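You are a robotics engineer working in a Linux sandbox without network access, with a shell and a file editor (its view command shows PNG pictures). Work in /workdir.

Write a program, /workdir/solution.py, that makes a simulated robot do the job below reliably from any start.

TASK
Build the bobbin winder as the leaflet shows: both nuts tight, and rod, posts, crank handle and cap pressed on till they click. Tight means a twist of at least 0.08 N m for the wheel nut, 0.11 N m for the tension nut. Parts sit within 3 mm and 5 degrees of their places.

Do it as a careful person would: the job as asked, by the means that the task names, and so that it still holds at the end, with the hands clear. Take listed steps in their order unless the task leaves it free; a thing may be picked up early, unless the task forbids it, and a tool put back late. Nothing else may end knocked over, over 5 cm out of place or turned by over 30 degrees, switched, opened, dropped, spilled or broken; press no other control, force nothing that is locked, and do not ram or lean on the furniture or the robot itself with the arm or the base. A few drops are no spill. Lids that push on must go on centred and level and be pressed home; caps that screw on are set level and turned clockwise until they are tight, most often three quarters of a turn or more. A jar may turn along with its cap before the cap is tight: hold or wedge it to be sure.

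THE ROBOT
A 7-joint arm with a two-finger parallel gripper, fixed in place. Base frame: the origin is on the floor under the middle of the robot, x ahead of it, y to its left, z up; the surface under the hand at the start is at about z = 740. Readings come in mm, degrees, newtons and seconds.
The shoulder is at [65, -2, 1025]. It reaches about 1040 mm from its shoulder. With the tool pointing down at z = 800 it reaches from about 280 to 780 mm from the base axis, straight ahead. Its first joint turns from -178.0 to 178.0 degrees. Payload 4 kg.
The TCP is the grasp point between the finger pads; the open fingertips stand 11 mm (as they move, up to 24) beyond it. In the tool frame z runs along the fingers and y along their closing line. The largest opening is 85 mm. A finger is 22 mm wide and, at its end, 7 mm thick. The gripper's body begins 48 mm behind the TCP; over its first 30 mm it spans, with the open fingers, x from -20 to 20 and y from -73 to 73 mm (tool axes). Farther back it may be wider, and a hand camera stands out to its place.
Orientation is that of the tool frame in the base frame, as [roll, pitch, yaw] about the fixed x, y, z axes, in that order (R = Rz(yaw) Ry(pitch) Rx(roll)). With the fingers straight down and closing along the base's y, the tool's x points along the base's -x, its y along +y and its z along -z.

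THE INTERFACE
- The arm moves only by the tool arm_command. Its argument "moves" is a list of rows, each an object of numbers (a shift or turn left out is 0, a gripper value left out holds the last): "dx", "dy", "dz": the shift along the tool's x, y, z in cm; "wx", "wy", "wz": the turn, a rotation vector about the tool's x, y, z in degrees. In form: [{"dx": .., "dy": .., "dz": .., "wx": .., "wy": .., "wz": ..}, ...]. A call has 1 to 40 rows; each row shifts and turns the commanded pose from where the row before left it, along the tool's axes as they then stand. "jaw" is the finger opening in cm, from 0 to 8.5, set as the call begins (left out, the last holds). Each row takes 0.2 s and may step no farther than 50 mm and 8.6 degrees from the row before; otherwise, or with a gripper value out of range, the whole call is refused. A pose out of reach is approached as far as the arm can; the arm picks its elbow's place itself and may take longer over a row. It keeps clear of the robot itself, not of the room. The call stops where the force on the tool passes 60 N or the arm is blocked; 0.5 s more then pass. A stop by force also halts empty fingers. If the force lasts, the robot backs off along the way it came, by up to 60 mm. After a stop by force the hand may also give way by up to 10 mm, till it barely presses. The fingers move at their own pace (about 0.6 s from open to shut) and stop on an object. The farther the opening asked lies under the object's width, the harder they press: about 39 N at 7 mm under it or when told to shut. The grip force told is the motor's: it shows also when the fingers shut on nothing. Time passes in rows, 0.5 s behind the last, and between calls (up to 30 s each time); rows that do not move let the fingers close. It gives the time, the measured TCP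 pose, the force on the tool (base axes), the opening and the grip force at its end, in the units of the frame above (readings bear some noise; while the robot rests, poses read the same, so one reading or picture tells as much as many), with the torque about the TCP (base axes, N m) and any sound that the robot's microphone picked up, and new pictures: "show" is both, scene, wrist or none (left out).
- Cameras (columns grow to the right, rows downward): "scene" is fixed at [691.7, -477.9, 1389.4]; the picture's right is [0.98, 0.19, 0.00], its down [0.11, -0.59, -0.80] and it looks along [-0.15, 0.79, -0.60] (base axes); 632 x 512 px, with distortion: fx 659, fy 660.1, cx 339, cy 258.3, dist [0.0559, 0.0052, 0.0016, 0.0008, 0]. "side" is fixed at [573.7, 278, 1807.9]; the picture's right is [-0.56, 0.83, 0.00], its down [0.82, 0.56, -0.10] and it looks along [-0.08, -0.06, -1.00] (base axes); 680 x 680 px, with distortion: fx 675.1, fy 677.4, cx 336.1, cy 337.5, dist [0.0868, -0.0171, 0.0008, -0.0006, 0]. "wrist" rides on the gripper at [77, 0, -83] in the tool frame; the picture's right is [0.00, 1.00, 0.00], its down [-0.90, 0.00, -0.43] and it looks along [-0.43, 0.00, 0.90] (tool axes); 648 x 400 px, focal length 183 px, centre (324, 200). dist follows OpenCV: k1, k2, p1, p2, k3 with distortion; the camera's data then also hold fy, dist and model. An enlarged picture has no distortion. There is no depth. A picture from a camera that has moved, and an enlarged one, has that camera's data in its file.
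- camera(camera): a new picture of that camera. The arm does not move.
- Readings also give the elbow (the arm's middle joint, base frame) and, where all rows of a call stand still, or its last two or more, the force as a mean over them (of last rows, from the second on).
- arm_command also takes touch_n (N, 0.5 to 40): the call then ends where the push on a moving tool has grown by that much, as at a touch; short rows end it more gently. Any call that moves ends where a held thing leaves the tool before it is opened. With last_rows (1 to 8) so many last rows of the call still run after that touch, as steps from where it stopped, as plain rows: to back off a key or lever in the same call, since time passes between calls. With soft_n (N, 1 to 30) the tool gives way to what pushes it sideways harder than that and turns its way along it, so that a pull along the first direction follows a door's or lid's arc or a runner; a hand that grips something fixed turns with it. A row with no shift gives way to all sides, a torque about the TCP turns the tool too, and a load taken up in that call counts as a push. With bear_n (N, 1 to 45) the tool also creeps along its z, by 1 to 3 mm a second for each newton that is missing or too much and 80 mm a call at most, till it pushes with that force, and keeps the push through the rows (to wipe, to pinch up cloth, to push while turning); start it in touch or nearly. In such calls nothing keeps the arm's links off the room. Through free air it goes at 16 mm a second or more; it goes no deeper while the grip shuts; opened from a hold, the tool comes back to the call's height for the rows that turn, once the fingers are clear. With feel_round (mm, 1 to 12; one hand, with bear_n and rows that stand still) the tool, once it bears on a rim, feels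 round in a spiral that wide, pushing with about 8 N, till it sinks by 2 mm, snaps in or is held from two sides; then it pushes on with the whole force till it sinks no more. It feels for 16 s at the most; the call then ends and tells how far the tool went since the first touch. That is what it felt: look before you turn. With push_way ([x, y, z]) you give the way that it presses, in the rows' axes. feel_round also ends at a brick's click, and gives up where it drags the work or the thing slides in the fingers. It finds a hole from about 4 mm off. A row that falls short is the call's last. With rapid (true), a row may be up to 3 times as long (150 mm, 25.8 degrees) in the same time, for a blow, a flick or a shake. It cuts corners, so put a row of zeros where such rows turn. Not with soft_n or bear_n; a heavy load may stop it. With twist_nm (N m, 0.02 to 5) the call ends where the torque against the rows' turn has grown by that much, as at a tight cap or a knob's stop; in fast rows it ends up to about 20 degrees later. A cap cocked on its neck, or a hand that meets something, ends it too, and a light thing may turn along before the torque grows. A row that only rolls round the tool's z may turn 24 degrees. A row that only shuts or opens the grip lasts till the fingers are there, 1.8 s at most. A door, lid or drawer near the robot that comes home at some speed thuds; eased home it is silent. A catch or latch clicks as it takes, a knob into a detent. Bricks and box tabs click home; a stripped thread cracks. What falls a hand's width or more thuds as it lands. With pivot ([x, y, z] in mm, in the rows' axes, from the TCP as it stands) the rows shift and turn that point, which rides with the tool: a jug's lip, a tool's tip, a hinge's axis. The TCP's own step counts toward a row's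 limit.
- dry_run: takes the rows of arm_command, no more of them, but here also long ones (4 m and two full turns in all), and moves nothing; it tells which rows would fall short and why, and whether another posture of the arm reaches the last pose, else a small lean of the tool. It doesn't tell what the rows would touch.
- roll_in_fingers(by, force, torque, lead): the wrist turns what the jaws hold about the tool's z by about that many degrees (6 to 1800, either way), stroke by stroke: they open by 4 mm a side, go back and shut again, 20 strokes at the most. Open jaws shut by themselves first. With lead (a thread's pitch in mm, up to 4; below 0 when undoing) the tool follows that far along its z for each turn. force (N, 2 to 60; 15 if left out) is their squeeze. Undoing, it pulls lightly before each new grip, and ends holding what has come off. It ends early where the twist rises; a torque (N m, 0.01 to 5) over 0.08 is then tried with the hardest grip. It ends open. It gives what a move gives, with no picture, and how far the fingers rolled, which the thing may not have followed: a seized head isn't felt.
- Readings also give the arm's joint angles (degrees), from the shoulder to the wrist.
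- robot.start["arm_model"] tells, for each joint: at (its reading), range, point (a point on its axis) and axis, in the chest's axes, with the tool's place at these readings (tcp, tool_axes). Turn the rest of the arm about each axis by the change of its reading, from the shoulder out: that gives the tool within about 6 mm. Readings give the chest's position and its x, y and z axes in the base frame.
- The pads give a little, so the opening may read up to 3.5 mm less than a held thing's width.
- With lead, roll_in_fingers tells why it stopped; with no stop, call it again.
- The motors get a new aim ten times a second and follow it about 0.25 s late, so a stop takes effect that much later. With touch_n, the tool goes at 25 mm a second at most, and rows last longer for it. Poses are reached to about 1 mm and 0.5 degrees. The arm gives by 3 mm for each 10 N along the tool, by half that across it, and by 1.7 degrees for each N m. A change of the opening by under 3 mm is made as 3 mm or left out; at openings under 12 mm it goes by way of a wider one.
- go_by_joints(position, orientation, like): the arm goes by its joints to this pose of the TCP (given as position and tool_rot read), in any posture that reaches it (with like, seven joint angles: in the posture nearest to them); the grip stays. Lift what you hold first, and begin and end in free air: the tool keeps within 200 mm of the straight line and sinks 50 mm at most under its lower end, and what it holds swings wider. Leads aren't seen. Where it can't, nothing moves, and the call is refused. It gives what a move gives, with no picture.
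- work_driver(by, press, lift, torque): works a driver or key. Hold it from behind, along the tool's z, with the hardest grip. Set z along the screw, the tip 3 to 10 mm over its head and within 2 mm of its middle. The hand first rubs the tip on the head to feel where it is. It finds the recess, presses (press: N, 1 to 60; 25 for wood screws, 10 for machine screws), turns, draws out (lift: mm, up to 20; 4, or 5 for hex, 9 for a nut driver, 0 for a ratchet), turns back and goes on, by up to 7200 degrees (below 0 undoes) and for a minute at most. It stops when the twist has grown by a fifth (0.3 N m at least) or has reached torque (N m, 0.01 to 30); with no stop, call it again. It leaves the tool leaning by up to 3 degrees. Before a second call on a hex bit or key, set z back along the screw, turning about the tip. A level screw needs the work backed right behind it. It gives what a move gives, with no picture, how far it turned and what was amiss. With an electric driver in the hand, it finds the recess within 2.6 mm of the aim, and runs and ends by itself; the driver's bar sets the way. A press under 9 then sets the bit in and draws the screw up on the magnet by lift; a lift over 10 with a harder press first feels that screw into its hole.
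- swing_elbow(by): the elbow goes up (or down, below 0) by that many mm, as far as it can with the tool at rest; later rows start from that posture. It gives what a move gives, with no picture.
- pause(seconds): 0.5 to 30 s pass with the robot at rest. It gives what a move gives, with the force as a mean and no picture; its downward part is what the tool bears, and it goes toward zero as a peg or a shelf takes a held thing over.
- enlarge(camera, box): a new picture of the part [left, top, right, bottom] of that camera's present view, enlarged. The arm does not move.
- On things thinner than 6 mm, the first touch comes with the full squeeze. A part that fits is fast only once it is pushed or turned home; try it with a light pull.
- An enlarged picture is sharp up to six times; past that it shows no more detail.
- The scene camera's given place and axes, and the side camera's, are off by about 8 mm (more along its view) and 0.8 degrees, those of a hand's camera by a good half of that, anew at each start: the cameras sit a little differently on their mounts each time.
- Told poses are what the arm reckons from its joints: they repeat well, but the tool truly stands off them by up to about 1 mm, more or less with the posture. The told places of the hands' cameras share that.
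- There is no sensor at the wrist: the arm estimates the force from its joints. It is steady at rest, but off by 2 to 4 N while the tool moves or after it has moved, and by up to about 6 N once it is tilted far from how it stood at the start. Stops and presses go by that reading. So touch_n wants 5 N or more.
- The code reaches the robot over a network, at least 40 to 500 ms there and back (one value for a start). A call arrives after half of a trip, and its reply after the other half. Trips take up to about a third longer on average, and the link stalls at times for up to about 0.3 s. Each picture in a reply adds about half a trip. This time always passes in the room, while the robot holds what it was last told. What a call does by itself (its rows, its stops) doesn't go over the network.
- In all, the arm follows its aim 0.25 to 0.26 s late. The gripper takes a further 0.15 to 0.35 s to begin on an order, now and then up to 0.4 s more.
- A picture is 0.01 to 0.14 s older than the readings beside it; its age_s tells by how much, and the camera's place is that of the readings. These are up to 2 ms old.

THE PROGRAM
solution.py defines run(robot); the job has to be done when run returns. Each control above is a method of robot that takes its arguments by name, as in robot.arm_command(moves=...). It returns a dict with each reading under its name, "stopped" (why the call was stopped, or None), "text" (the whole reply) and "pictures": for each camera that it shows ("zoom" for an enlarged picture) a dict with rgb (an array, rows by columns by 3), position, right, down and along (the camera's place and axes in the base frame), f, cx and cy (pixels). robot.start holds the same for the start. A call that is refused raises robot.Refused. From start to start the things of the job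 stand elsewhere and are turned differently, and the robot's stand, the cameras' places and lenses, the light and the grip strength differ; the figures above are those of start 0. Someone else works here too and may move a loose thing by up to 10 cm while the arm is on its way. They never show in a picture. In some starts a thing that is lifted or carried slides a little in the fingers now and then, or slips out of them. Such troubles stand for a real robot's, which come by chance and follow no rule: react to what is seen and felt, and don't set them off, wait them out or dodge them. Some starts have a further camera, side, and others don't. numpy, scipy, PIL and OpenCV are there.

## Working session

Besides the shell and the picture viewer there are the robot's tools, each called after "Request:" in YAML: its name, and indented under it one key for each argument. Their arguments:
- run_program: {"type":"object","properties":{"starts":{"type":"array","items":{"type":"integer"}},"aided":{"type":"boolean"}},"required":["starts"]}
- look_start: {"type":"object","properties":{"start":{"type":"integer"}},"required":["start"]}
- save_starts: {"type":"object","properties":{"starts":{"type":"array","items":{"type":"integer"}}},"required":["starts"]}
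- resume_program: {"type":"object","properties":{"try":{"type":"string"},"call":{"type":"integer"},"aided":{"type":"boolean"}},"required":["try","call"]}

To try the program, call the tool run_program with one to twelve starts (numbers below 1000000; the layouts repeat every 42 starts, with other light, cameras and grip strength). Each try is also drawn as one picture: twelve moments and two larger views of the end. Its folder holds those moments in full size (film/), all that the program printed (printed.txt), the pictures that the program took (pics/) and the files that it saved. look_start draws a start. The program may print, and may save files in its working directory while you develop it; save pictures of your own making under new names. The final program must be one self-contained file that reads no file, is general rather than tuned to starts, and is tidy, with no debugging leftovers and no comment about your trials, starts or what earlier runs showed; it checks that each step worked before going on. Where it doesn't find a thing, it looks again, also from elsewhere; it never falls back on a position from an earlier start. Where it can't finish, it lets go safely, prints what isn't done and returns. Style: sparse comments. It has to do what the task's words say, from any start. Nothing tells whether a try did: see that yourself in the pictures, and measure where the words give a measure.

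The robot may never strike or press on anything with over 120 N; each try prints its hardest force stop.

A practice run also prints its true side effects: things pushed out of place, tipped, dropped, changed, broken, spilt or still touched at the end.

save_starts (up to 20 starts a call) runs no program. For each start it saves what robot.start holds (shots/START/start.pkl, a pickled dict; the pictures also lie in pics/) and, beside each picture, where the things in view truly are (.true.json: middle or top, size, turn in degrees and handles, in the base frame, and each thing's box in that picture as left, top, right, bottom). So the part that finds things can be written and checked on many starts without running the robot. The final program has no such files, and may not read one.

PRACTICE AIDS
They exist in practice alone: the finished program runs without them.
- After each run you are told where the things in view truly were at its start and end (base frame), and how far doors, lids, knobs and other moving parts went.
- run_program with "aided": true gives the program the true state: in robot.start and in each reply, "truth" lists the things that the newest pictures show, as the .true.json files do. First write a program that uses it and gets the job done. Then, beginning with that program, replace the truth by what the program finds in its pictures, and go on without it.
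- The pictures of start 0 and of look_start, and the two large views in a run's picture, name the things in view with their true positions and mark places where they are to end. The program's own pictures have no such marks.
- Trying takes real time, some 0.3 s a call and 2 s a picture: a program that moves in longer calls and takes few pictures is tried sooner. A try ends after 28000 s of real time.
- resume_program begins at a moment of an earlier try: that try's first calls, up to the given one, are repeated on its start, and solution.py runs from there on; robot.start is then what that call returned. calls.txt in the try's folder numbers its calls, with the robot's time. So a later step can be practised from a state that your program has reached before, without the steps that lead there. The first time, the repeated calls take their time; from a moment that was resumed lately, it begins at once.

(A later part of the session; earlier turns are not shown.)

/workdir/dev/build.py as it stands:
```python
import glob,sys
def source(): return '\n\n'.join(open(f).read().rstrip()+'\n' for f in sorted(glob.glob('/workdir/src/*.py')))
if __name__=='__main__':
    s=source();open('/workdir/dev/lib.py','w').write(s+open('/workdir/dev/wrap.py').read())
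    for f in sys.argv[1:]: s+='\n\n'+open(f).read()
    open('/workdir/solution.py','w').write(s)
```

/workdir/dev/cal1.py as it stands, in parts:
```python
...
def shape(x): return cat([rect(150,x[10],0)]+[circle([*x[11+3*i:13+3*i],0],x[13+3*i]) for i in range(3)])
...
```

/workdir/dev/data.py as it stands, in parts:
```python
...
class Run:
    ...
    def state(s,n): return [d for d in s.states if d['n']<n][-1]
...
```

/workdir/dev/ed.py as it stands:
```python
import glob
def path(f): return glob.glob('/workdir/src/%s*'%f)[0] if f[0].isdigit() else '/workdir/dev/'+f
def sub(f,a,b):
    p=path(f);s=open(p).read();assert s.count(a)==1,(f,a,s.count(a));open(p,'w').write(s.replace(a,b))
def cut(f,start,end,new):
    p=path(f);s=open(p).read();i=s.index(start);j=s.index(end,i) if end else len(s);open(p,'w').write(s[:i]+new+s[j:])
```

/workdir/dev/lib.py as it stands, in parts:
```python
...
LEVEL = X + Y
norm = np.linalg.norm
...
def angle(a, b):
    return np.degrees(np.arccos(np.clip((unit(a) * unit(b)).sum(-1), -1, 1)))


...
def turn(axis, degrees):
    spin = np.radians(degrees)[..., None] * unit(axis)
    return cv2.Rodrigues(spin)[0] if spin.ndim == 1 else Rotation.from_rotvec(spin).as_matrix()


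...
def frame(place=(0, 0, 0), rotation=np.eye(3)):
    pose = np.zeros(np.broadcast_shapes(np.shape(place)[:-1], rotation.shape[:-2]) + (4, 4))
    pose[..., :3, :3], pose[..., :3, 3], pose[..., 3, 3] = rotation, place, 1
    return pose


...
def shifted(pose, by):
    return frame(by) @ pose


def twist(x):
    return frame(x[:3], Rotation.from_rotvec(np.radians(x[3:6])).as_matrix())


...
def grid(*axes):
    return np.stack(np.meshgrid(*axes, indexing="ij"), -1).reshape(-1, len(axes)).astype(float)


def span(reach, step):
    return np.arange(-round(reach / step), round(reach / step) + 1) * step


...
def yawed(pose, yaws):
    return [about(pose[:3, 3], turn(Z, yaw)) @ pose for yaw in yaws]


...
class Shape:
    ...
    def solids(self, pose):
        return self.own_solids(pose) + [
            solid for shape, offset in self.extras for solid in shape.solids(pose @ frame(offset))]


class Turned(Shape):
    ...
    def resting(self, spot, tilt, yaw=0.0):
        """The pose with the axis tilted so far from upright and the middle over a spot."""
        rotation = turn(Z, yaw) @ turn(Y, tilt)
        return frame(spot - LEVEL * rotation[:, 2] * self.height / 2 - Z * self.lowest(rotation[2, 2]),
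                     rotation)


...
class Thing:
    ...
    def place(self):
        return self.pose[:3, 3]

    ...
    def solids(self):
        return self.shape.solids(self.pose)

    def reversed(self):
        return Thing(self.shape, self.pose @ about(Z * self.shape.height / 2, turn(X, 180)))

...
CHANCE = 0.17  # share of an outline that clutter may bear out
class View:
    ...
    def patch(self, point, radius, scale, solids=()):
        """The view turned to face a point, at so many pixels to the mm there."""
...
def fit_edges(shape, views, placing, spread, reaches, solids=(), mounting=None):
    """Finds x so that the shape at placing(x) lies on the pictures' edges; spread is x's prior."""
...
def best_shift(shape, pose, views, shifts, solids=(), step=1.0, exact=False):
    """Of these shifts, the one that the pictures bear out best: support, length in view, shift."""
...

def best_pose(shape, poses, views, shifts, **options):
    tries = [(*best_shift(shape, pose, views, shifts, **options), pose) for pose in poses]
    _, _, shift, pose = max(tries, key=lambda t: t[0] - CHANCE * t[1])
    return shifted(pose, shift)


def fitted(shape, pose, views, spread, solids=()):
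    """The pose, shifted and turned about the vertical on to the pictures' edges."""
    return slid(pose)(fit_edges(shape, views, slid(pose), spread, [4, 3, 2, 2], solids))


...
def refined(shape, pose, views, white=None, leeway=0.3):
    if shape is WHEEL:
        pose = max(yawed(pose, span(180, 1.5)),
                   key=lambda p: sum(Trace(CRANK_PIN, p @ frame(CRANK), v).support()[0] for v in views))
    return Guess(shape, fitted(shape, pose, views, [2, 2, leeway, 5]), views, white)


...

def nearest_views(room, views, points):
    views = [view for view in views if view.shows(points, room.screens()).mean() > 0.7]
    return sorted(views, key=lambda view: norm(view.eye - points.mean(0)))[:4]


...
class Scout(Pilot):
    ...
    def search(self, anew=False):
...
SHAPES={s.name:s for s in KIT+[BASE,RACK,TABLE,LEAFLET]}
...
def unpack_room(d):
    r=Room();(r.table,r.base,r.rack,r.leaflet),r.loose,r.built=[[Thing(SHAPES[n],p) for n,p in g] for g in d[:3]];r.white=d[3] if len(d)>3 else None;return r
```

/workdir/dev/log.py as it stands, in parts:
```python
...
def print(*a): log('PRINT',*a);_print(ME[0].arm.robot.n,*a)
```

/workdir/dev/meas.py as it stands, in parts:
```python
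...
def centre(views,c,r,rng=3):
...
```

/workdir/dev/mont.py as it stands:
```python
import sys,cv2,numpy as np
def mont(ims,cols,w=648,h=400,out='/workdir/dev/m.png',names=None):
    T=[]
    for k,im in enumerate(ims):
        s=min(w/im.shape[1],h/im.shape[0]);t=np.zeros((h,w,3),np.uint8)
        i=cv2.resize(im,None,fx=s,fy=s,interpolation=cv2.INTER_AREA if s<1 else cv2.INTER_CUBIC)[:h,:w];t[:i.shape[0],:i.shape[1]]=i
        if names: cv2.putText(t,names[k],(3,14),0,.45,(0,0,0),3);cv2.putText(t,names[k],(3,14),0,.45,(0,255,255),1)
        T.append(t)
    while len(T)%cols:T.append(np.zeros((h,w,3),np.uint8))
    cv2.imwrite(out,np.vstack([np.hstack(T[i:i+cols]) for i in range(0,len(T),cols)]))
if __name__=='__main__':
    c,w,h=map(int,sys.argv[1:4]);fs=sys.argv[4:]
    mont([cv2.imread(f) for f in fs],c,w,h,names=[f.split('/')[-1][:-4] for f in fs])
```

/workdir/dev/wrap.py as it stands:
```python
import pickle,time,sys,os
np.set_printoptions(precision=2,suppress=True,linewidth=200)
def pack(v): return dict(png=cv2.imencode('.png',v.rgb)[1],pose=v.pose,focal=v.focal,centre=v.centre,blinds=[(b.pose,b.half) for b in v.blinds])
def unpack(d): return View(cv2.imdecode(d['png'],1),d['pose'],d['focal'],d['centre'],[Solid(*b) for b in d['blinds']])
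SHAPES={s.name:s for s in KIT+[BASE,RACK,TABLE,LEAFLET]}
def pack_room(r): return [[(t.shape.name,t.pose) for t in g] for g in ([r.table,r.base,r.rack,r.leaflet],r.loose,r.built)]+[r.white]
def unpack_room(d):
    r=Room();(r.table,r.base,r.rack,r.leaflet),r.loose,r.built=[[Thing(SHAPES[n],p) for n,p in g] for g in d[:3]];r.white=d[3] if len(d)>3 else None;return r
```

Request:
run_program:
  starts: [8,9,11,13,14,15]
  aided: true

```text
start 8: the program ran to its end; ended at 2675 s after 1600 calls; force stops 0; side effects: none; picture: runs/035_start8/film.png
truly, at the start (base frame, mm): winder base middle [502.0, 200.0, 775.0], turned -37.0 degrees; brass collar middle [399.0, 410.0, 761.0], turned 12.0 degrees; brass collar middle [393.0, 540.0, 761.0], turned -119.0 degrees; drive wheel middle [860.0, 98.0, 753.0], turned 164.0 degrees; tyred spindle middle [296.0, 474.0, 780.0], turned -136.0 degrees; tension disc middle [250.0, 371.0, 766.0], turned -45.0 degrees; tension disc middle [291.0, 330.0, 766.0], turned -45.0 degrees; tension spring middle [240.0, 276.0, 748.0], turned 107.0 degrees; spool seat middle [722.0, -49.0, 744.0], turned -98.0 degrees; large spool middle [737.0, 157.0, 769.0], turned 68.0 degrees; metal bobbin middle [510.0, 450.0, 745.0], turned -128.0 degrees; metal bobbin middle [165.0, 433.0, 745.0], turned -21.0 degrees; metal bobbin middle [560.0, 372.0, 745.0], turned -156.0 degrees; wheel nut middle [244.0, 436.0, 762.0], turned -17.0 degrees; crank handle middle [698.0, 52.0, 748.0], turned 148.0 degrees; tension nut middle [419.0, 629.0, 746.0], turned -163.0 degrees
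truly, at the end (base frame, mm): winder base middle [502.0, 200.0, 775.0], turned -37.0 degrees; brass collar middle [581.0, 152.0, 767.0], turned -169.0 degrees; brass collar middle [532.0, 189.0, 767.0], turned 99.0 degrees; drive wheel middle [581.0, 152.0, 785.0], turned -37.0 degrees; tyred spindle middle [531.0, 188.0, 796.0], turned -173.0 degrees; tension disc middle [428.0, 203.0, 777.0], turned -83.0 degrees; tension disc middle [428.0, 203.0, 772.0], turned -67.0 degrees; tension spring middle [428.0, 204.0, 788.0], turned 35.0 degrees; spool seat middle [437.0, 294.0, 773.0], turned -51.0 degrees; large spool middle [438.0, 293.0, 806.0], turned -180.0 degrees; metal bobbin middle [526.0, 245.0, 767.0], turned -7.0 degrees; metal bobbin middle [531.0, 188.0, 813.0], turned -163.0 degrees; metal bobbin middle [490.0, 267.0, 767.0], turned 168.0 degrees; wheel nut middle [581.0, 151.0, 806.0], turned -52.0 degrees; crank handle middle [612.0, 129.0, 800.0], turned 118.0 degrees; tension nut middle [428.0, 203.0, 802.0], turned 113.0 degrees
772 Setback: the crank handle is not where it was.
1598 The bobbin winder is built.

start 9: the simulator could not run this start; take another

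start 11: the program ran to its end; ended at 3339 s after 1938 calls; force stops 0; side effects: none; picture: runs/035_start11/film.png
truly, at the start (base frame, mm): winder base middle [482.0, 227.0, 775.0], turned 75.0 degrees; brass collar middle [126.0, 351.0, 745.0], turned 56.0 degrees; brass collar middle [129.0, 454.0, 745.0], turned -12.0 degrees; drive wheel middle [614.0, 35.0, 753.0], turned -159.0 degrees; tyred spindle middle [270.0, 360.0, 780.0], turned -48.0 degrees; tension disc middle [187.0, 373.0, 766.0], turned -49.0 degrees; tension disc middle [226.0, 329.0, 766.0], turned -49.0 degrees; tension spring middle [231.0, 227.0, 748.0], turned -90.0 degrees; spool seat middle [769.0, 73.0, 744.0], turned -67.0 degrees; large spool middle [756.0, 221.0, 769.0], turned -57.0 degrees; metal bobbin middle [448.0, 462.0, 745.0], turned 160.0 degrees; metal bobbin middle [150.0, 305.0, 745.0], turned -34.0 degrees; metal bobbin middle [366.0, 347.0, 745.0], turned 75.0 degrees; wheel nut middle [100.0, 400.0, 746.0], turned -97.0 degrees; crank handle middle [675.0, -84.0, 748.0], turned 172.0 degrees; tension nut middle [370.0, 446.0, 762.0], turned -154.0 degrees
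truly, at the end (base frame, mm): winder base middle [482.0, 227.0, 775.0], turned 75.0 degrees; brass collar middle [499.0, 317.0, 767.0], turned 116.0 degrees; brass collar middle [483.0, 258.0, 767.0], turned -50.0 degrees; drive wheel middle [499.0, 317.0, 785.0], turned 73.0 degrees; tyred spindle middle [483.0, 258.0, 796.0], turned 26.0 degrees; tension disc middle [506.0, 156.0, 777.0], turned -22.0 degrees; tension disc middle [506.0, 156.0, 772.0], turned -22.0 degrees; tension spring middle [507.0, 156.0, 788.0], turned -158.0 degrees; spool seat middle [419.0, 131.0, 773.0], turned 135.0 degrees; large spool middle [419.0, 132.0, 806.0], turned -110.0 degrees; metal bobbin middle [432.0, 232.0, 767.0], turned -129.0 degrees; metal bobbin middle [483.0, 258.0, 813.0], turned -24.0 degrees; metal bobbin middle [425.0, 190.0, 767.0], turned -12.0 degrees; wheel nut middle [499.0, 317.0, 806.0], turned -24.0 degrees; crank handle middle [510.0, 354.0, 800.0], turned -143.0 degrees; tension nut middle [507.0, 156.0, 802.0], turned -95.0 degrees
615 Setback: stopped in row 6: the held thing left the tool; the commanded pose is now the measured one.
1936 The bobbin winder is built.

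start 13: the program ran to its end; ended at 2377 s after 2519 calls; force stops 0; side effects: none; picture: runs/035_start13/film.png
truly, at the start (base frame, mm): winder base middle [500.0, 207.0, 775.0], turned 48.0 degrees; brass collar middle [303.0, 193.0, 745.0], turned 142.0 degrees; brass collar middle [296.0, 359.0, 745.0], turned 84.0 degrees; drive wheel middle [596.0, 89.0, 753.0], turned 41.0 degrees; tyred spindle middle [139.0, 340.0, 764.0], turned -16.0 degrees; tension disc middle [157.0, 413.0, 766.0], turned -48.0 degrees; tension disc middle [196.0, 370.0, 766.0], turned -48.0 degrees; tension spring middle [305.0, 654.0, 748.0], turned -99.0 degrees; spool seat middle [689.0, 6.0, 744.0], turned 74.0 degrees; large spool middle [703.0, 147.0, 769.0], turned -14.0 degrees; metal bobbin middle [496.0, 383.0, 745.0], turned -64.0 degrees; metal bobbin middle [339.0, 378.0, 745.0], turned 54.0 degrees; metal bobbin middle [75.0, 492.0, 745.0], turned 123.0 degrees; wheel nut middle [306.0, 480.0, 762.0], turned -31.0 degrees; crank handle middle [749.0, 218.0, 748.0], turned -63.0 degrees; tension nut middle [232.0, 305.0, 746.0], turned -101.0 degrees
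truly, at the end (base frame, mm): winder base middle [500.0, 207.0, 775.0], turned 48.0 degrees; brass collar middle [555.0, 280.0, 767.0], turned 177.0 degrees; brass collar middle [514.0, 235.0, 767.0], turned 21.0 degrees; drive wheel middle [555.0, 281.0, 785.0], turned 40.0 degrees; tyred spindle middle [468.0, 263.0, 771.0], turned -147.0 degrees; tension disc middle [157.0, 413.0, 766.0], turned -48.0 degrees; tension disc middle [196.0, 370.0, 766.0], turned -48.0 degrees; tension spring middle [305.0, 654.0, 748.0], turned -99.0 degrees; spool seat middle [689.0, 6.0, 744.0], turned 74.0 degrees; large spool middle [703.0, 147.0, 769.0], turned -14.0 degrees; metal bobbin middle [496.0, 383.0, 745.0], turned -64.0 degrees; metal bobbin middle [339.0, 378.0, 745.0], turned 54.0 degrees; metal bobbin middle [75.0, 492.0, 745.0], turned 123.0 degrees; wheel nut middle [306.0, 480.0, 762.0], turned -31.0 degrees; crank handle middle [749.0, 218.0, 748.0], turned -63.0 degrees; tension nut middle [232.0, 305.0, 746.0], turned -101.0 degrees
979 Setback: no tyred spindle is to be seen.
1391 Setback: no tyred spindle is to be seen.
1853 Setback: no tyred spindle is to be seen.
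2250 Setback: no tyred spindle is to be seen.
2517 Setback: the tyred spindle is not where it was.
2517 Not done: tyred spindle, wheel nut, crank handle, tension disc, tension disc, tension spring, tension nut, white post, red post, spool rod, spool seat, large spool, cap, metal bobbin, metal bobbin, metal bobbin

start 14: the program ran to its end; ended at 1609 s after 1539 calls; force stops 0; side effects: none; picture: runs/035_start14/film.png
truly, at the start (base frame, mm): winder base middle [469.0, -195.0, 775.0], turned -80.0 degrees; brass collar middle [638.0, 107.0, 745.0], turned 117.0 degrees; brass collar middle [598.0, 189.0, 745.0], turned -120.0 degrees; drive wheel middle [433.0, -458.0, 753.0], turned -82.0 degrees; tyred spindle middle [494.0, 188.0, 764.0], turned 41.0 degrees; tension disc middle [339.0, 85.0, 766.0], turned -90.0 degrees; tension disc middle [339.0, 27.0, 766.0], turned -90.0 degrees; tension spring middle [403.0, 199.0, 748.0], turned 155.0 degrees; spool seat middle [558.0, -411.0, 744.0], turned -51.0 degrees; large spool middle [602.0, -491.0, 769.0], turned 167.0 degrees; metal bobbin middle [401.0, 17.0, 761.0], turned -76.0 degrees; metal bobbin middle [329.0, -32.0, 745.0], turned 116.0 degrees; metal bobbin middle [280.0, 77.0, 745.0], turned 10.0 degrees; wheel nut middle [323.0, 134.0, 762.0], turned -34.0 degrees; crank handle middle [302.0, -454.0, 748.0], turned -19.0 degrees; tension nut middle [614.0, -83.0, 746.0], turned 78.0 degrees
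truly, at the end (base frame, mm): winder base middle [469.0, -195.0, 775.0], turned -80.0 degrees; brass collar middle [493.0, -284.0, 767.0], turned 24.0 degrees; brass collar middle [483.0, -223.0, 767.0], turned -86.0 degrees; drive wheel middle [472.0, -377.0, 767.0], turned -89.0 degrees; tyred spindle middle [494.0, 188.0, 764.0], turned 41.0 degrees; tension disc middle [339.0, 85.0, 766.0], turned -90.0 degrees; tension disc middle [339.0, 27.0, 766.0], turned -90.0 degrees; tension spring middle [403.0, 199.0, 748.0], turned 155.0 degrees; spool seat middle [558.0, -411.0, 744.0], turned -51.0 degrees; large spool middle [602.0, -491.0, 769.0], turned 167.0 degrees; metal bobbin middle [401.0, 17.0, 761.0], turned -76.0 degrees; metal bobbin middle [329.0, -32.0, 745.0], turned 116.0 degrees; metal bobbin middle [280.0, 77.0, 745.0], turned 10.0 degrees; wheel nut middle [323.0, 134.0, 762.0], turned -34.0 degrees; crank handle middle [302.0, -454.0, 748.0], turned -19.0 degrees; tension nut middle [614.0, -83.0, 746.0], turned 78.0 degrees
147 Setback: stopped in row 2: the held thing left the tool; the commanded pose is now the measured one.
505 Setback: the drive wheel is not where it was.
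805 Setback: the drive wheel is not where it was.
1078 Setback: the drive wheel is not where it was.
1370 Setback: the drive wheel is not where it was.
1537 Setback: the drive wheel is not where it was.
1537 Not done: drive wheel, tyred spindle, wheel nut, crank handle, tension disc, tension disc, tension spring, tension nut, white post, red post, spool rod, spool seat, large spool, cap, metal bobbin, metal bobbin, metal bobbin

start 15: the program ran to its end; ended at 1039 s after 877 calls; force stops 0; side effects: none; picture: runs/035_start15/film.png
truly, at the start (base frame, mm): winder base middle [558.0, -175.0, 775.0], turned 74.0 degrees; brass collar middle [633.0, 37.0, 745.0], turned -152.0 degrees; brass collar middle [334.0, 208.0, 745.0], turned 30.0 degrees; drive wheel middle [366.0, -328.0, 753.0], turned 2.0 degrees; tyred spindle middle [657.0, 230.0, 764.0], turned 162.0 degrees; tension disc middle [389.0, 135.0, 766.0], turned -90.0 degrees; tension disc middle [389.0, 77.0, 766.0], turned -90.0 degrees; tension spring middle [352.0, 15.0, 748.0], turned -6.0 degrees; spool seat middle [356.0, -484.0, 744.0], turned -4.0 degrees; large spool middle [596.0, -389.0, 769.0], turned 69.0 degrees; metal bobbin middle [607.0, 115.0, 761.0], turned 3.0 degrees; metal bobbin middle [470.0, 22.0, 745.0], turned 16.0 degrees; metal bobbin middle [563.0, 59.0, 761.0], turned -13.0 degrees; wheel nut middle [520.0, 245.0, 746.0], turned 51.0 degrees; crank handle middle [544.0, -451.0, 748.0], turned 73.0 degrees; tension nut middle [398.0, -5.0, 746.0], turned -150.0 degrees
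truly, at the end (base frame, mm): winder base middle [558.0, -175.0, 775.0], turned 74.0 degrees; brass collar middle [575.0, -84.0, 767.0], turned -158.0 degrees; brass collar middle [558.0, -143.0, 767.0], turned 114.0 degrees; drive wheel middle [489.0, -228.0, 784.0], turned 33.0 degrees; tyred spindle middle [657.0, 230.0, 764.0], turned 162.0 degrees; tension disc middle [389.0, 135.0, 766.0], turned -90.0 degrees; tension disc middle [389.0, 77.0, 766.0], turned -90.0 degrees; tension spring middle [352.0, 15.0, 748.0], turned -6.0 degrees; spool seat middle [356.0, -484.0, 744.0], turned -4.0 degrees; large spool middle [596.0, -389.0, 769.0], turned 69.0 degrees; metal bobbin middle [607.0, 115.0, 761.0], turned 3.0 degrees; metal bobbin middle [470.0, 22.0, 745.0], turned 16.0 degrees; metal bobbin middle [563.0, 59.0, 761.0], turned -13.0 degrees; wheel nut middle [520.0, 245.0, 746.0], turned 51.0 degrees; crank handle middle [544.0, -451.0, 748.0], turned 73.0 degrees; tension nut middle [398.0, -5.0, 746.0], turned -150.0 degrees
356 Setback: the drive wheel is not where it was.
478 Setback: the drive wheel is not where it was.
633 Setback: the drive wheel is not where it was.
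739 Setback: the drive wheel is not where it was.
875 Setback: the drive wheel is not where it was.
875 Not done: drive wheel, tyred spindle, wheel nut, crank handle, tension disc, tension disc, tension spring, tension nut, white post, red post, spool rod, spool seat, large spool, cap, metal bobbin, metal bobbin, metal bobbin
```

```bash
cd /workdir; ls runs | tail -7; for s in 8 11 13 14 15; do echo "== $s"; grep -h "DROP\|left the tool \[\|missing \['\|PRINT Setback: the" runs/035_start$s/log.txt | cut -c1-100 | head -12; done; tail -3 runs/035_start9/log.txt | cut -c1-150; free -m | head -2
```

```text
034_start7
035_start11
035_start13
035_start14
035_start15
035_start8
035_start9
== 8
145 159 DROP brass collar [400. 410. 786.] 0 22
279 293 DROP brass collar [423. 388. 789.] 2 22
616 1002 DROP crank handle [577.  76. 795.] 9 18
772 1169 PRINT Setback: the crank handle is not where it was.
1298 2244 DROP large spool [630. 232. 839.] 9 23
== 11
352 749 DROP crank handle [653. -82. 770.] 4 13
615 1150    stop arm_command stopped in row 6: the held thing left the tool [] [-1.4  1.1  0.6]
899 1808 DROP red post [409. 470. 874.] 1 20
1041 1986 DROP red post [555. 270. 847.] 10 24
1402 2621 DROP metal bobbin [392. 298. 789.] 4 12
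1534 2768 DROP metal bobbin [401. 272. 787.] 1 7
1699 3002 DROP metal bobbin [506. 170. 845.] 7 13
== 13
176 163 DROP brass collar [303. 193. 786.] 0 19
377 342 DROP brass collar [438. 298. 803.] 11 18
574 544 DROP tyred spindle [420. 303. 824.] 21 29
722 681 survey missing ['tyred spindle'] [('crank handle', 90), ('white post', 90)] cpu 203.51
830 784 survey missing ['tyred spindle'] [('crank handle', 90), ('white post', 90)] cpu 214.48
972 913 survey missing ['tyred spindle'] [('crank handle', 90), ('white post', 90)] cpu 227.87
1120 1066 survey missing ['tyred spindle'] [('crank handle', 90), ('white post', 90)] cpu 254.01
1271 1196 survey missing ['tyred spindle'] [('crank handle', 90), ('white post', 90)] cpu 270.49
1384 1303 survey missing ['tyred spindle'] [('crank handle', 90), ('white post', 90)] cpu 282.54
1530 1445 survey missing ['tyred spindle'] [('crank handle', 90), ('white post', 90)] cpu 308.93
1696 1604 survey missing ['tyred spindle'] [('crank handle', 90), ('white post', 90)] cpu 321.89
1847 1725 survey missing ['tyred spindle'] [('crank handle', 90), ('white post', 90)] cpu 336.64
== 14
147 151    stop arm_command stopped in row 2: the held thing left the tool [] [ 1.   0.6 -1.2]
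379 433 DROP drive wheel [ 463. -392.  830.] 5 13
505 523 PRINT Setback: the drive wheel is not where it was.
698 744 survey missing ['drive wheel'] [('crank handle', 90), ('white post', 90)] cpu 216.95
805 838 PRINT Setback: the drive wheel is not where it was.
961 1016 survey missing ['drive wheel'] [('crank handle', 90), ('white post', 90)] cpu 257.89
1078 1123 PRINT Setback: the drive wheel is not where it was.
1264 1330 survey missing ['drive wheel'] [('crank handle', 90), ('white post', 90)] cpu 304.60
1370 1425 PRINT Setback: the drive wheel is not where it was.
1537 1605 PRINT Setback: the drive wheel is not where it was.
== 15
217 286 DROP drive wheel [ 478. -241.  813.] 10 23
356 428 PRINT Setback: the drive wheel is not where it was.
478 554 PRINT Setback: the drive wheel is not where it was.
633 731 PRINT Setback: the drive wheel is not where it was.
739 866 PRINT Setback: the drive wheel is not where it was.
875 1034 PRINT Setback: the drive wheel is not where it was.
356 454   took 27.50 27.50 40.50
358 458 DROP drive wheel [ 371. -234.  833.] 10 15
360 461 PRINT Setback: test drop.
               total        used        free      shared  buff/cache   available
Mem:            3984         300        3756          13         103        3684
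```

```bash
cd /workdir && python3 dev/mont.py 1 1200 300 runs/035_start8/d0772_see.jpg runs/035_start13/d2517_see.jpg runs/035_start14/d0505_see.jpg runs/035_start15/d0356_see.jpg
```

```text
(no output)
```

View /workdir/dev/m.png

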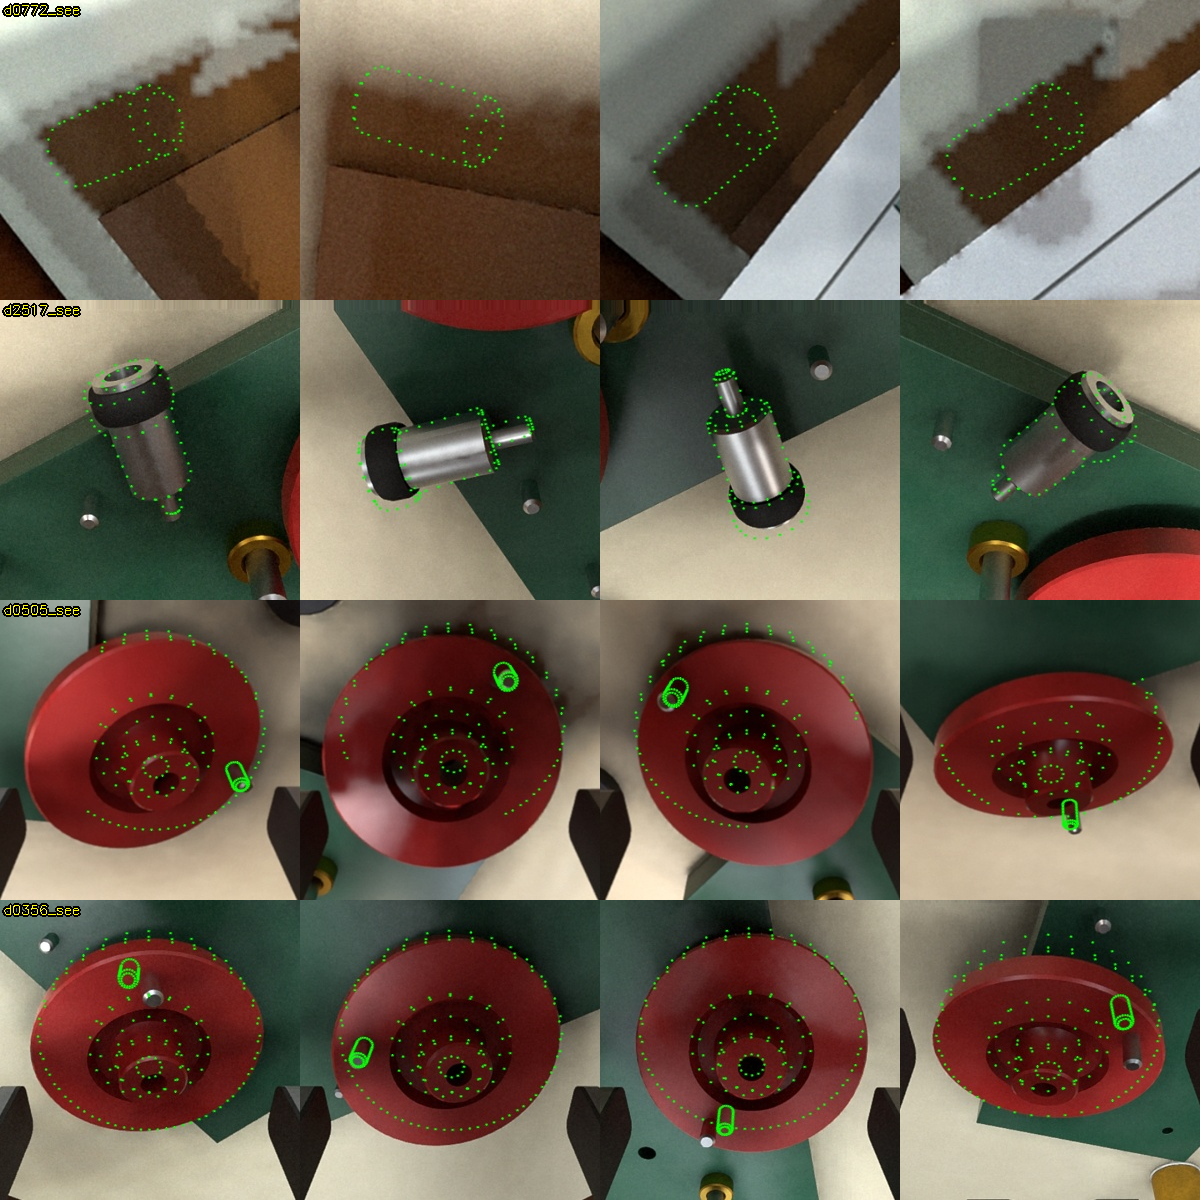

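```bash
cd /workdir/dev
python3 - <<'E'
from ed import *
sub('62','''        pose = max(yawed(pose, span(180, 1.5)),
''','''        pose = max(pose @ frame(rotation=turn(Z, span(180, 1.5))),
''')
sub('62','''def nearest_views(''','''def tilted(thing, views, white=None):
    """A thing's pose refined with its tilt and height set free."""
    def placing(x):
        return frame(thing.middle) @ twist(x) @ shifted(thing.pose, -thing.middle)

    x = fit_edges(thing.shape, views, placing, [3, 3, 3, 6, 6, 6], [8, 6, 4, 3, 2])
    return refined(thing.shape, placing(x), views, white)


def guess_askew(shape, centre, reach, views, solids, white):
    """The likeliest pose of a part that may lean or lie on other things near the centre."""
    cell = round(np.clip(shape.reach / 8, 1.8, 3.5), 1)
    coarse, medium, fine = ([view.patch(centre + 10 * Z, reach + shape.reach + 25, scale, solids)
                             for view in views] for scale in (1.8 / cell, 2, 3.5))
    turns = [turn(Z, yaw) @ turn(Y, tilt) for tilt in range(0, 97 if shape.either_way else 181, 12)
             for yaw in np.linspace(0, 360, 1 + int(30 * np.sin(np.radians(tilt))), endpoint=False)]
    poses = [frame(centre + 10 * Z - axes[:, 2] * shape.height / 2, axes) for axes in turns]
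    shifts = grid(span(reach, cell), span(reach, cell), span(22, cell))
    guesses = [tilted(Thing(shape, pose), medium, white)
               for pose in ranked_poses(shape, poses, coarse, shifts, step=1.5 * cell)[:8]]
    return tilted(max(guesses, key=lambda g: g.score), fine, white)


def nearest_views(''')
cut('40','def best_pose','def fitted','''def ranked_poses(shape, poses, views, shifts, **options):
    tries = [(*best_shift(shape, pose, views, shifts, **options), pose) for pose in poses]
    tries.sort(key=lambda t: CHANCE * t[1] - t[0])
    return [shifted(pose, shift) for _, _, shift, pose in tries]


def best_pose(shape, poses, views, shifts, **options):
    return ranked_poses(shape, poses, views, shifts, **options)[0]


''')
E
cd .. && python3 dev/build.py && cd dev && cat > t18.py <<'E'
from data import *
import re
def inspects(name):
    r=Run(name)
    for l in r.log:
        m=re.search(r'inspect (.*?) \[([-\d. ]+)\]',l)
        if m:
            n=int(l.split()[0]);prev=max(int(x.split()[0]) for x in r.log if int(x.split()[0])<n)
            yield r,n,SHAPES[m[1]],np.array(m[2].split(),float),[k for k in r.pic if prev<k<=n],l
if __name__=='__main__':
  for name,ns in (('035_start8',[772]),('035_start13',[2517]),('035_start14',[505,805]),('035_start15',[356,633]),('034_start17',range(2000))):
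    for r,n,sh,mid,ks,l in inspects(name):
        if n not in ns: continue
        room=unpack_room(r.state(n)['room']);th=min(room.loose,key=lambda t:norm(t.middle-mid)+1e3*(t.shape is not sh));t=time.time()
        V=[r.view(k) for k in ks];g=guess_askew(sh,mid,16,V,room.solids(room.table,th),room.white)
        print(name[4:],n,len(V),sh.name,(g.middle-mid).round(1),'tilt %.0f a %.2f'%(angle(g.axis,Z),g.agreement),'was',l.split('tilt')[1].strip(),'%.0fs'%(time.time()-t),flush=True)
E
OMP_NUM_THREADS=1 python3 t18.py
```

```text
start8 772 4 crank handle [ 11.3  11.7 -12. ] tilt 72 a 0.11 was 90 a 0.09 5s
start13 2517 4 tyred spindle [-0.3 -0.7 -0.5] tilt 85 a 0.44 was 95 a 0.20 4s
start14 505 4 drive wheel [ 1.4  0.5 15. ] tilt 17 a 0.57 was 0 a 0.12 12s
start14 805 4 drive wheel [ 1.4 -2.6 13.8] tilt 17 a 0.59 was 180 a 0.15 11s
start15 356 4 drive wheel [-0.5 -1.4  8.2] tilt 10 a 0.58 was 0 a 0.16 10s
start15 633 4 drive wheel [ 0.5 -1.3  8.3] tilt 10 a 0.59 was 0 a 0.15 10s
start17 141 2 brass collar [-0.  -0.3 -0.1] tilt 1 a 0.63 was 0 a 0.62 3s
start17 179 4 brass collar [-2.3 -5.2 -3.2] tilt 47 a 0.17 was 0 a 0.03 6s
start17 313 2 brass collar [ 0.3  0.1 -0.1] tilt 0 a 0.62 was 0 a 0.61 3s
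start17 348 2 drive wheel [-0.4 -0.1  0.3] tilt 0 a 0.61 was 0 a 0.59 5s
start17 379 2 tyred spindle [-0.   0.4  0. ] tilt 1 a 0.51 was 0 a 0.51 2s
start17 412 2 wheel nut [-0.5 -0.2 -0.4] tilt 1 a 0.63 was 0 a 0.61 3s
start17 493 2 crank handle [ 0.1 -0.5  0. ] tilt 91 a 0.52 was 90 a 0.51 3s
start17 544 2 tension disc [ 0.1 -0.6 -0.2] tilt 1 a 0.56 was 0 a 0.55 3s
start17 574 2 tension disc [-0.4 -0.5 -0.4] tilt 0 a 0.59 was 0 a 0.58 2s
start17 607 2 tension spring [ 0.2 -0.5 -0.2] tilt 2 a 0.57 was 0 a 0.38 3s
start17 638 2 tension nut [0.4 0.4 0.6] tilt 93 a 0.54 was 90 a 0.54 3s
start17 686 2 white post [-11.3 -11.9   5. ] tilt 63 a 0.12 was 90 a 0.47 2s
start17 706 2 white post [ 9.9 -7.9  4.7] tilt 127 a 0.06 was 90 a 0.47 2s
start17 753 2 red post [0.3 0.3 0. ] tilt 0 a 0.66 was 0 a 0.65 1s
start17 802 2 spool rod [0.  0.2 0.8] tilt 0 a 0.64 was 0 a 0.63 2s
start17 849 2 spool seat [-0.3  0.  -0.2] tilt 1 a 0.61 was 0 a 0.60 2s
start17 883 2 large spool [-0.1  0.3 -0.4] tilt 0 a 0.59 was 0 a 0.58 1s
start17 918 2 cap [-0.5  0.4 -2.9] tilt 176 a 0.52 was 0 a 0.64 4s
start17 963 2 metal bobbin [0.5 0.2 0.3] tilt 2 a 0.68 was 0 a 0.67 3s
start17 997 2 metal bobbin [ -8.8  -5.2 -17. ] tilt 93 a 0.36 was 90 a 0.51 3s
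start17 1017 2 metal bobbin [ 0.  -0.  -0.4] tilt 90 a 0.53 was 90 a 0.54 3s
start17 1050 2 metal bobbin [ 0.2  0.3 -0.2] tilt 1 a 0.68 was 0 a 0.66 3s
```

```bash
cd /workdir/dev && python3 - <<'E'
from ed import *
cut('62','def guess_askew','def nearest_views','''def guess_askew(room, shape, centre, reach, views, but=None):
    """The likeliest pose of a part that may lean or lie on other things near the centre."""
    cell, solids = round(np.clip(shape.reach / 12, 1.8, 3.5), 1), room.solids(room.table, but)
    coarse, medium, fine = ([view.patch(centre, reach + shape.reach + 25, scale, solids) for view in views]
                            for scale in (1.8 / cell, 2, 3.5))
    spot = centre * LEVEL + room.table.place * Z
    poses = [shape.resting(spot, tilt, yaw) for tilt in range(0, 97 if shape.either_way else 181, 12)
             for yaw in np.linspace(0, 360, 1 + int(30 * np.sin(np.radians(tilt))), endpoint=False)]
    shifts = grid(span(reach, cell), span(reach, cell), np.arange(0, centre[2] - spot[2] + 8, cell))
    rough = [Thing(shape, pose) for pose in ranked_poses(shape, poses, coarse, shifts, step=1.5 * cell)[:8]]
    guesses = [tilted(end, medium, room.white) for thing in rough for end in (thing, thing.reversed())]
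    guesses.sort(key=lambda g: -g.score)
    return max((tilted(g, fine, room.white) for g in guesses[:8]), key=lambda g: g.score)


''')
sub('t18.py','guess_askew(sh,mid,16,V,room.solids(room.table,th),room.white)','guess_askew(room,sh,mid,16,V,th)')
sub('t18.py',"        print(name[4:]","        if name[:3]=='035' or g.agreement<.42 or norm(g.middle-mid)>1.3: print(name[4:]")
sub('t18.py',"('034_start17',range(2000))","('034_start17',range(2000)),('034_start16',range(2000)),('032_start2',range(2000))")
E
cd .. && python3 dev/build.py && cd dev && OMP_NUM_THREADS=1 python3 t18.py
```

```text
start8 772 4 crank handle [-3.1  9.2 26.2] tilt 66 a 0.14 was 90 a 0.09 5s
start13 2517 4 tyred spindle [-0.3 -0.7 -0.4] tilt 85 a 0.43 was 95 a 0.20 5s
start14 505 4 drive wheel [ 1.4  0.5 15. ] tilt 17 a 0.56 was 0 a 0.12 17s
start14 805 4 drive wheel [ 1.4 -2.6 13.8] tilt 17 a 0.58 was 180 a 0.15 16s
start15 356 4 drive wheel [-0.5 -1.4  8.2] tilt 10 a 0.57 was 0 a 0.16 18s
start15 633 4 drive wheel [ 0.5 -1.3  8.3] tilt 10 a 0.59 was 0 a 0.15 16s
start17 179 4 brass collar [-10.1  -9.2 -15.9] tilt 97 a 0.25 was 0 a 0.03 3s
start17 313 2 brass collar [ 0.1 -0.9 -0.8] tilt 147 a 0.32 was 0 a 0.61 1s
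start17 544 2 tension disc [-1.7 -0.4 -3.2] tilt 106 a 0.31 was 0 a 0.55 1s
start17 574 2 tension disc [-0.7 -5.7 -7.5] tilt 108 a 0.35 was 0 a 0.58 1s
start17 686 2 white post [ 1.1 -4.2 15.3] tilt 62 a 0.16 was 90 a 0.47 2s
start17 706 2 white post [ 0.7 11.9 28.2] tilt 144 a 0.04 was 90 a 0.47 2s
start17 963 2 metal bobbin [0.  0.3 0.9] tilt 37 a 0.38 was 0 a 0.67 2s
start16 371 2 tension disc [ 0.6 -1.6 -6.1] tilt 140 a 0.35 was 0 a 0.58 1s
start16 403 2 tension disc [-4.5 -2.9 -6.2] tilt 108 a 0.36 was 0 a 0.60 1s
start16 439 4 tension spring [-0.5 -0.1 -1. ] tilt 91 a 0.39 was 90 a 0.26 3s
start16 465 4 tension spring [ 0.5 -0.6 -1.4] tilt 92 a 0.35 was 90 a 0.26 3s
start16 606 4 tension spring [ 1.2 -0.1  0.2] tilt 93 a 0.29 was 90 a 0.27 3s
start16 827 2 spool seat [ 0.2 -0.3 -0.2] tilt 180 a 0.38 was 0 a 0.59 2s
start2 411 2 tension disc [ 0.5 -1.2 -3.7] tilt 38 a 0.37 was 0 a 0.60 1s
start2 444 2 tension disc [-0.2 -0.7 -2.2] tilt 154 a 0.33 was 0 a 0.59 1s
start2 476 2 tension spring [0.6 0.  2.4] tilt 173 a 0.51 was 0 a 0.42 1s
start2 555 2 white post [-0.3  0.3 -0.3] tilt 89 a 0.20 was 90 a 0.46 2s
```

```bash
cd /workdir/dev && python3 - <<'E'
from ed import *
cut('62','def tilted','def nearest_views','''def tilted(thing, views):
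    """A thing's pose refined with its tilt and height set free."""
    def placing(x):
        return frame(thing.middle) @ twist(x) @ shifted(thing.pose, -thing.middle)

    x = fit_edges(thing.shape, views, placing, [3, 3, 3, 6, 6, 6], [8, 6, 4, 3, 2])
    return refined(thing.shape, placing(x), views)


def guess_askew(room, shape, centre, reach, views, but=None):
    """The likeliest pose of a part that may lean or lie on other things near the centre."""
    cell, solids = round(np.clip(shape.reach / 12, 1.8, 3.5), 1), room.solids(room.table, but)
    coarse, medium, fine = ([view.patch(centre, reach + shape.reach + 25, scale, solids) for view in views]
                            for scale in (1.8 / cell, 2, 3.5))
    spot = centre + 8 * Z
    poses = [shape.resting(spot, tilt, yaw) for tilt in range(0, 97 if shape.either_way else 181, 12)
             for yaw in np.linspace(0, 360, 1 + int(30 * np.sin(np.radians(tilt))), endpoint=False)]
    shifts = grid(span(reach, cell), span(reach, cell), np.arange(room.table.place[2] - spot[2], 1, cell))
    rough = [Thing(shape, pose) for pose in ranked_poses(shape, poses, coarse, shifts, step=1.5 * cell)[:8]]
    guesses = sorted((tilted(end, medium) for thing in rough for end in (thing, thing.reversed())),
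                     key=lambda g: -g.score)
    return max((tilted(g, fine) for g in guesses[:8]), key=lambda g: g.score)


''')
E
cd .. && python3 dev/build.py && cd dev && OMP_NUM_THREADS=1 python3 t18.py | tail -n +5
```

```text
start15 356 4 drive wheel [-0.5 -1.4  8.2] tilt 10 a 0.57 was 0 a 0.16 19s
start15 633 4 drive wheel [ 0.5 -1.3  8.3] tilt 10 a 0.59 was 0 a 0.15 18s
start17 179 4 brass collar [-2.2 -5.2 -3.1] tilt 47 a 0.17 was 0 a 0.03 5s
start17 686 2 white post [ 1.7  8.2 15.9] tilt 106 a 0.21 was 90 a 0.47 2s
start17 706 2 white post [-1.1  0.2 12.3] tilt 135 a 0.18 was 90 a 0.47 2s
start17 802 2 spool rod [-0.   0.2  6.6] tilt 0 a 0.51 was 0 a 0.63 2s
start16 439 4 tension spring [2.  0.2 1.5] tilt 43 a 0.22 was 90 a 0.26 3s
start16 465 4 tension spring [ 0.5 -0.6 -1.4] tilt 92 a 0.39 was 90 a 0.26 3s
start16 606 4 tension spring [-0.8 -0.2 -0.9] tilt 91 a 0.37 was 90 a 0.27 3s
start16 685 2 white post [ -8.7 -13.   13.7] tilt 37 a 0.25 was 90 a 0.51 2s
start16 780 2 spool rod [0.1 0.5 5.5] tilt 0 a 0.50 was 0 a 0.62 2s
start16 857 2 large spool [-8.3  2.6 49.5] tilt 20 a 0.25 was 0 a 0.58 2s
start2 476 2 tension spring [0.6 0.  2.4] tilt 173 a 0.51 was 0 a 0.42 1s
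start2 555 2 white post [-0.6 -0.3  1.3] tilt 105 a 0.24 was 90 a 0.46 2s
```

```bash
cd /workdir/dev && python3 - <<'E'
from ed import *
cut('62','    spot = centre + 8 * Z\n','    rough = [Thing','''    poses = [shape.resting(centre * LEVEL + Z * height, tilt, yaw)
             for height in np.arange(room.table.place[2] + cell, centre[2] + 10, 3 * cell)
             for tilt in range(0, 97 if shape.either_way else 181, 12)
             for yaw in np.linspace(0, 360, 1 + int(30 * np.sin(np.radians(tilt))), endpoint=False)]
    shifts = grid(span(reach, cell), span(reach, cell), span(cell, cell))
''')
E
cd .. && python3 dev/build.py && cd dev && OMP_NUM_THREADS=1 python3 t18.py | tail -n +2
```

```text
start13 2517 4 tyred spindle [-0.3 -0.7 -0.4] tilt 85 a 0.43 was 95 a 0.20 9s
start14 505 4 drive wheel [ 1.4  0.5 15. ] tilt 17 a 0.56 was 0 a 0.12 17s
start14 805 4 drive wheel [ 1.4 -2.6 13.8] tilt 17 a 0.58 was 180 a 0.15 17s
start15 356 4 drive wheel [-0.5 -1.4  8.2] tilt 10 a 0.57 was 0 a 0.16 22s
start15 633 4 drive wheel [ 0.5 -1.3  8.3] tilt 10 a 0.59 was 0 a 0.15 21s
start17 179 4 brass collar [ -4.2  -4.3 -11. ] tilt 169 a 0.29 was 0 a 0.03 6s
start17 686 2 white post [ 3.7 14.5 17.6] tilt 105 a 0.20 was 90 a 0.47 3s
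start17 706 2 white post [ 2.2  5.8 15.8] tilt 140 a 0.23 was 90 a 0.47 2s
start16 439 4 tension spring [-0.5 -0.1 -1. ] tilt 90 a 0.39 was 90 a 0.26 4s
start16 465 4 tension spring [ 0.5 -0.6 -1.4] tilt 92 a 0.39 was 90 a 0.26 3s
start16 606 4 tension spring [ 1.8 -0.6  0.2] tilt 82 a 0.32 was 90 a 0.27 3s
start16 685 2 white post [ -8.7 -13.   13.7] tilt 37 a 0.25 was 90 a 0.51 2s
start2 476 2 tension spring [0.6 0.  2.4] tilt 173 a 0.51 was 0 a 0.42 2s
```

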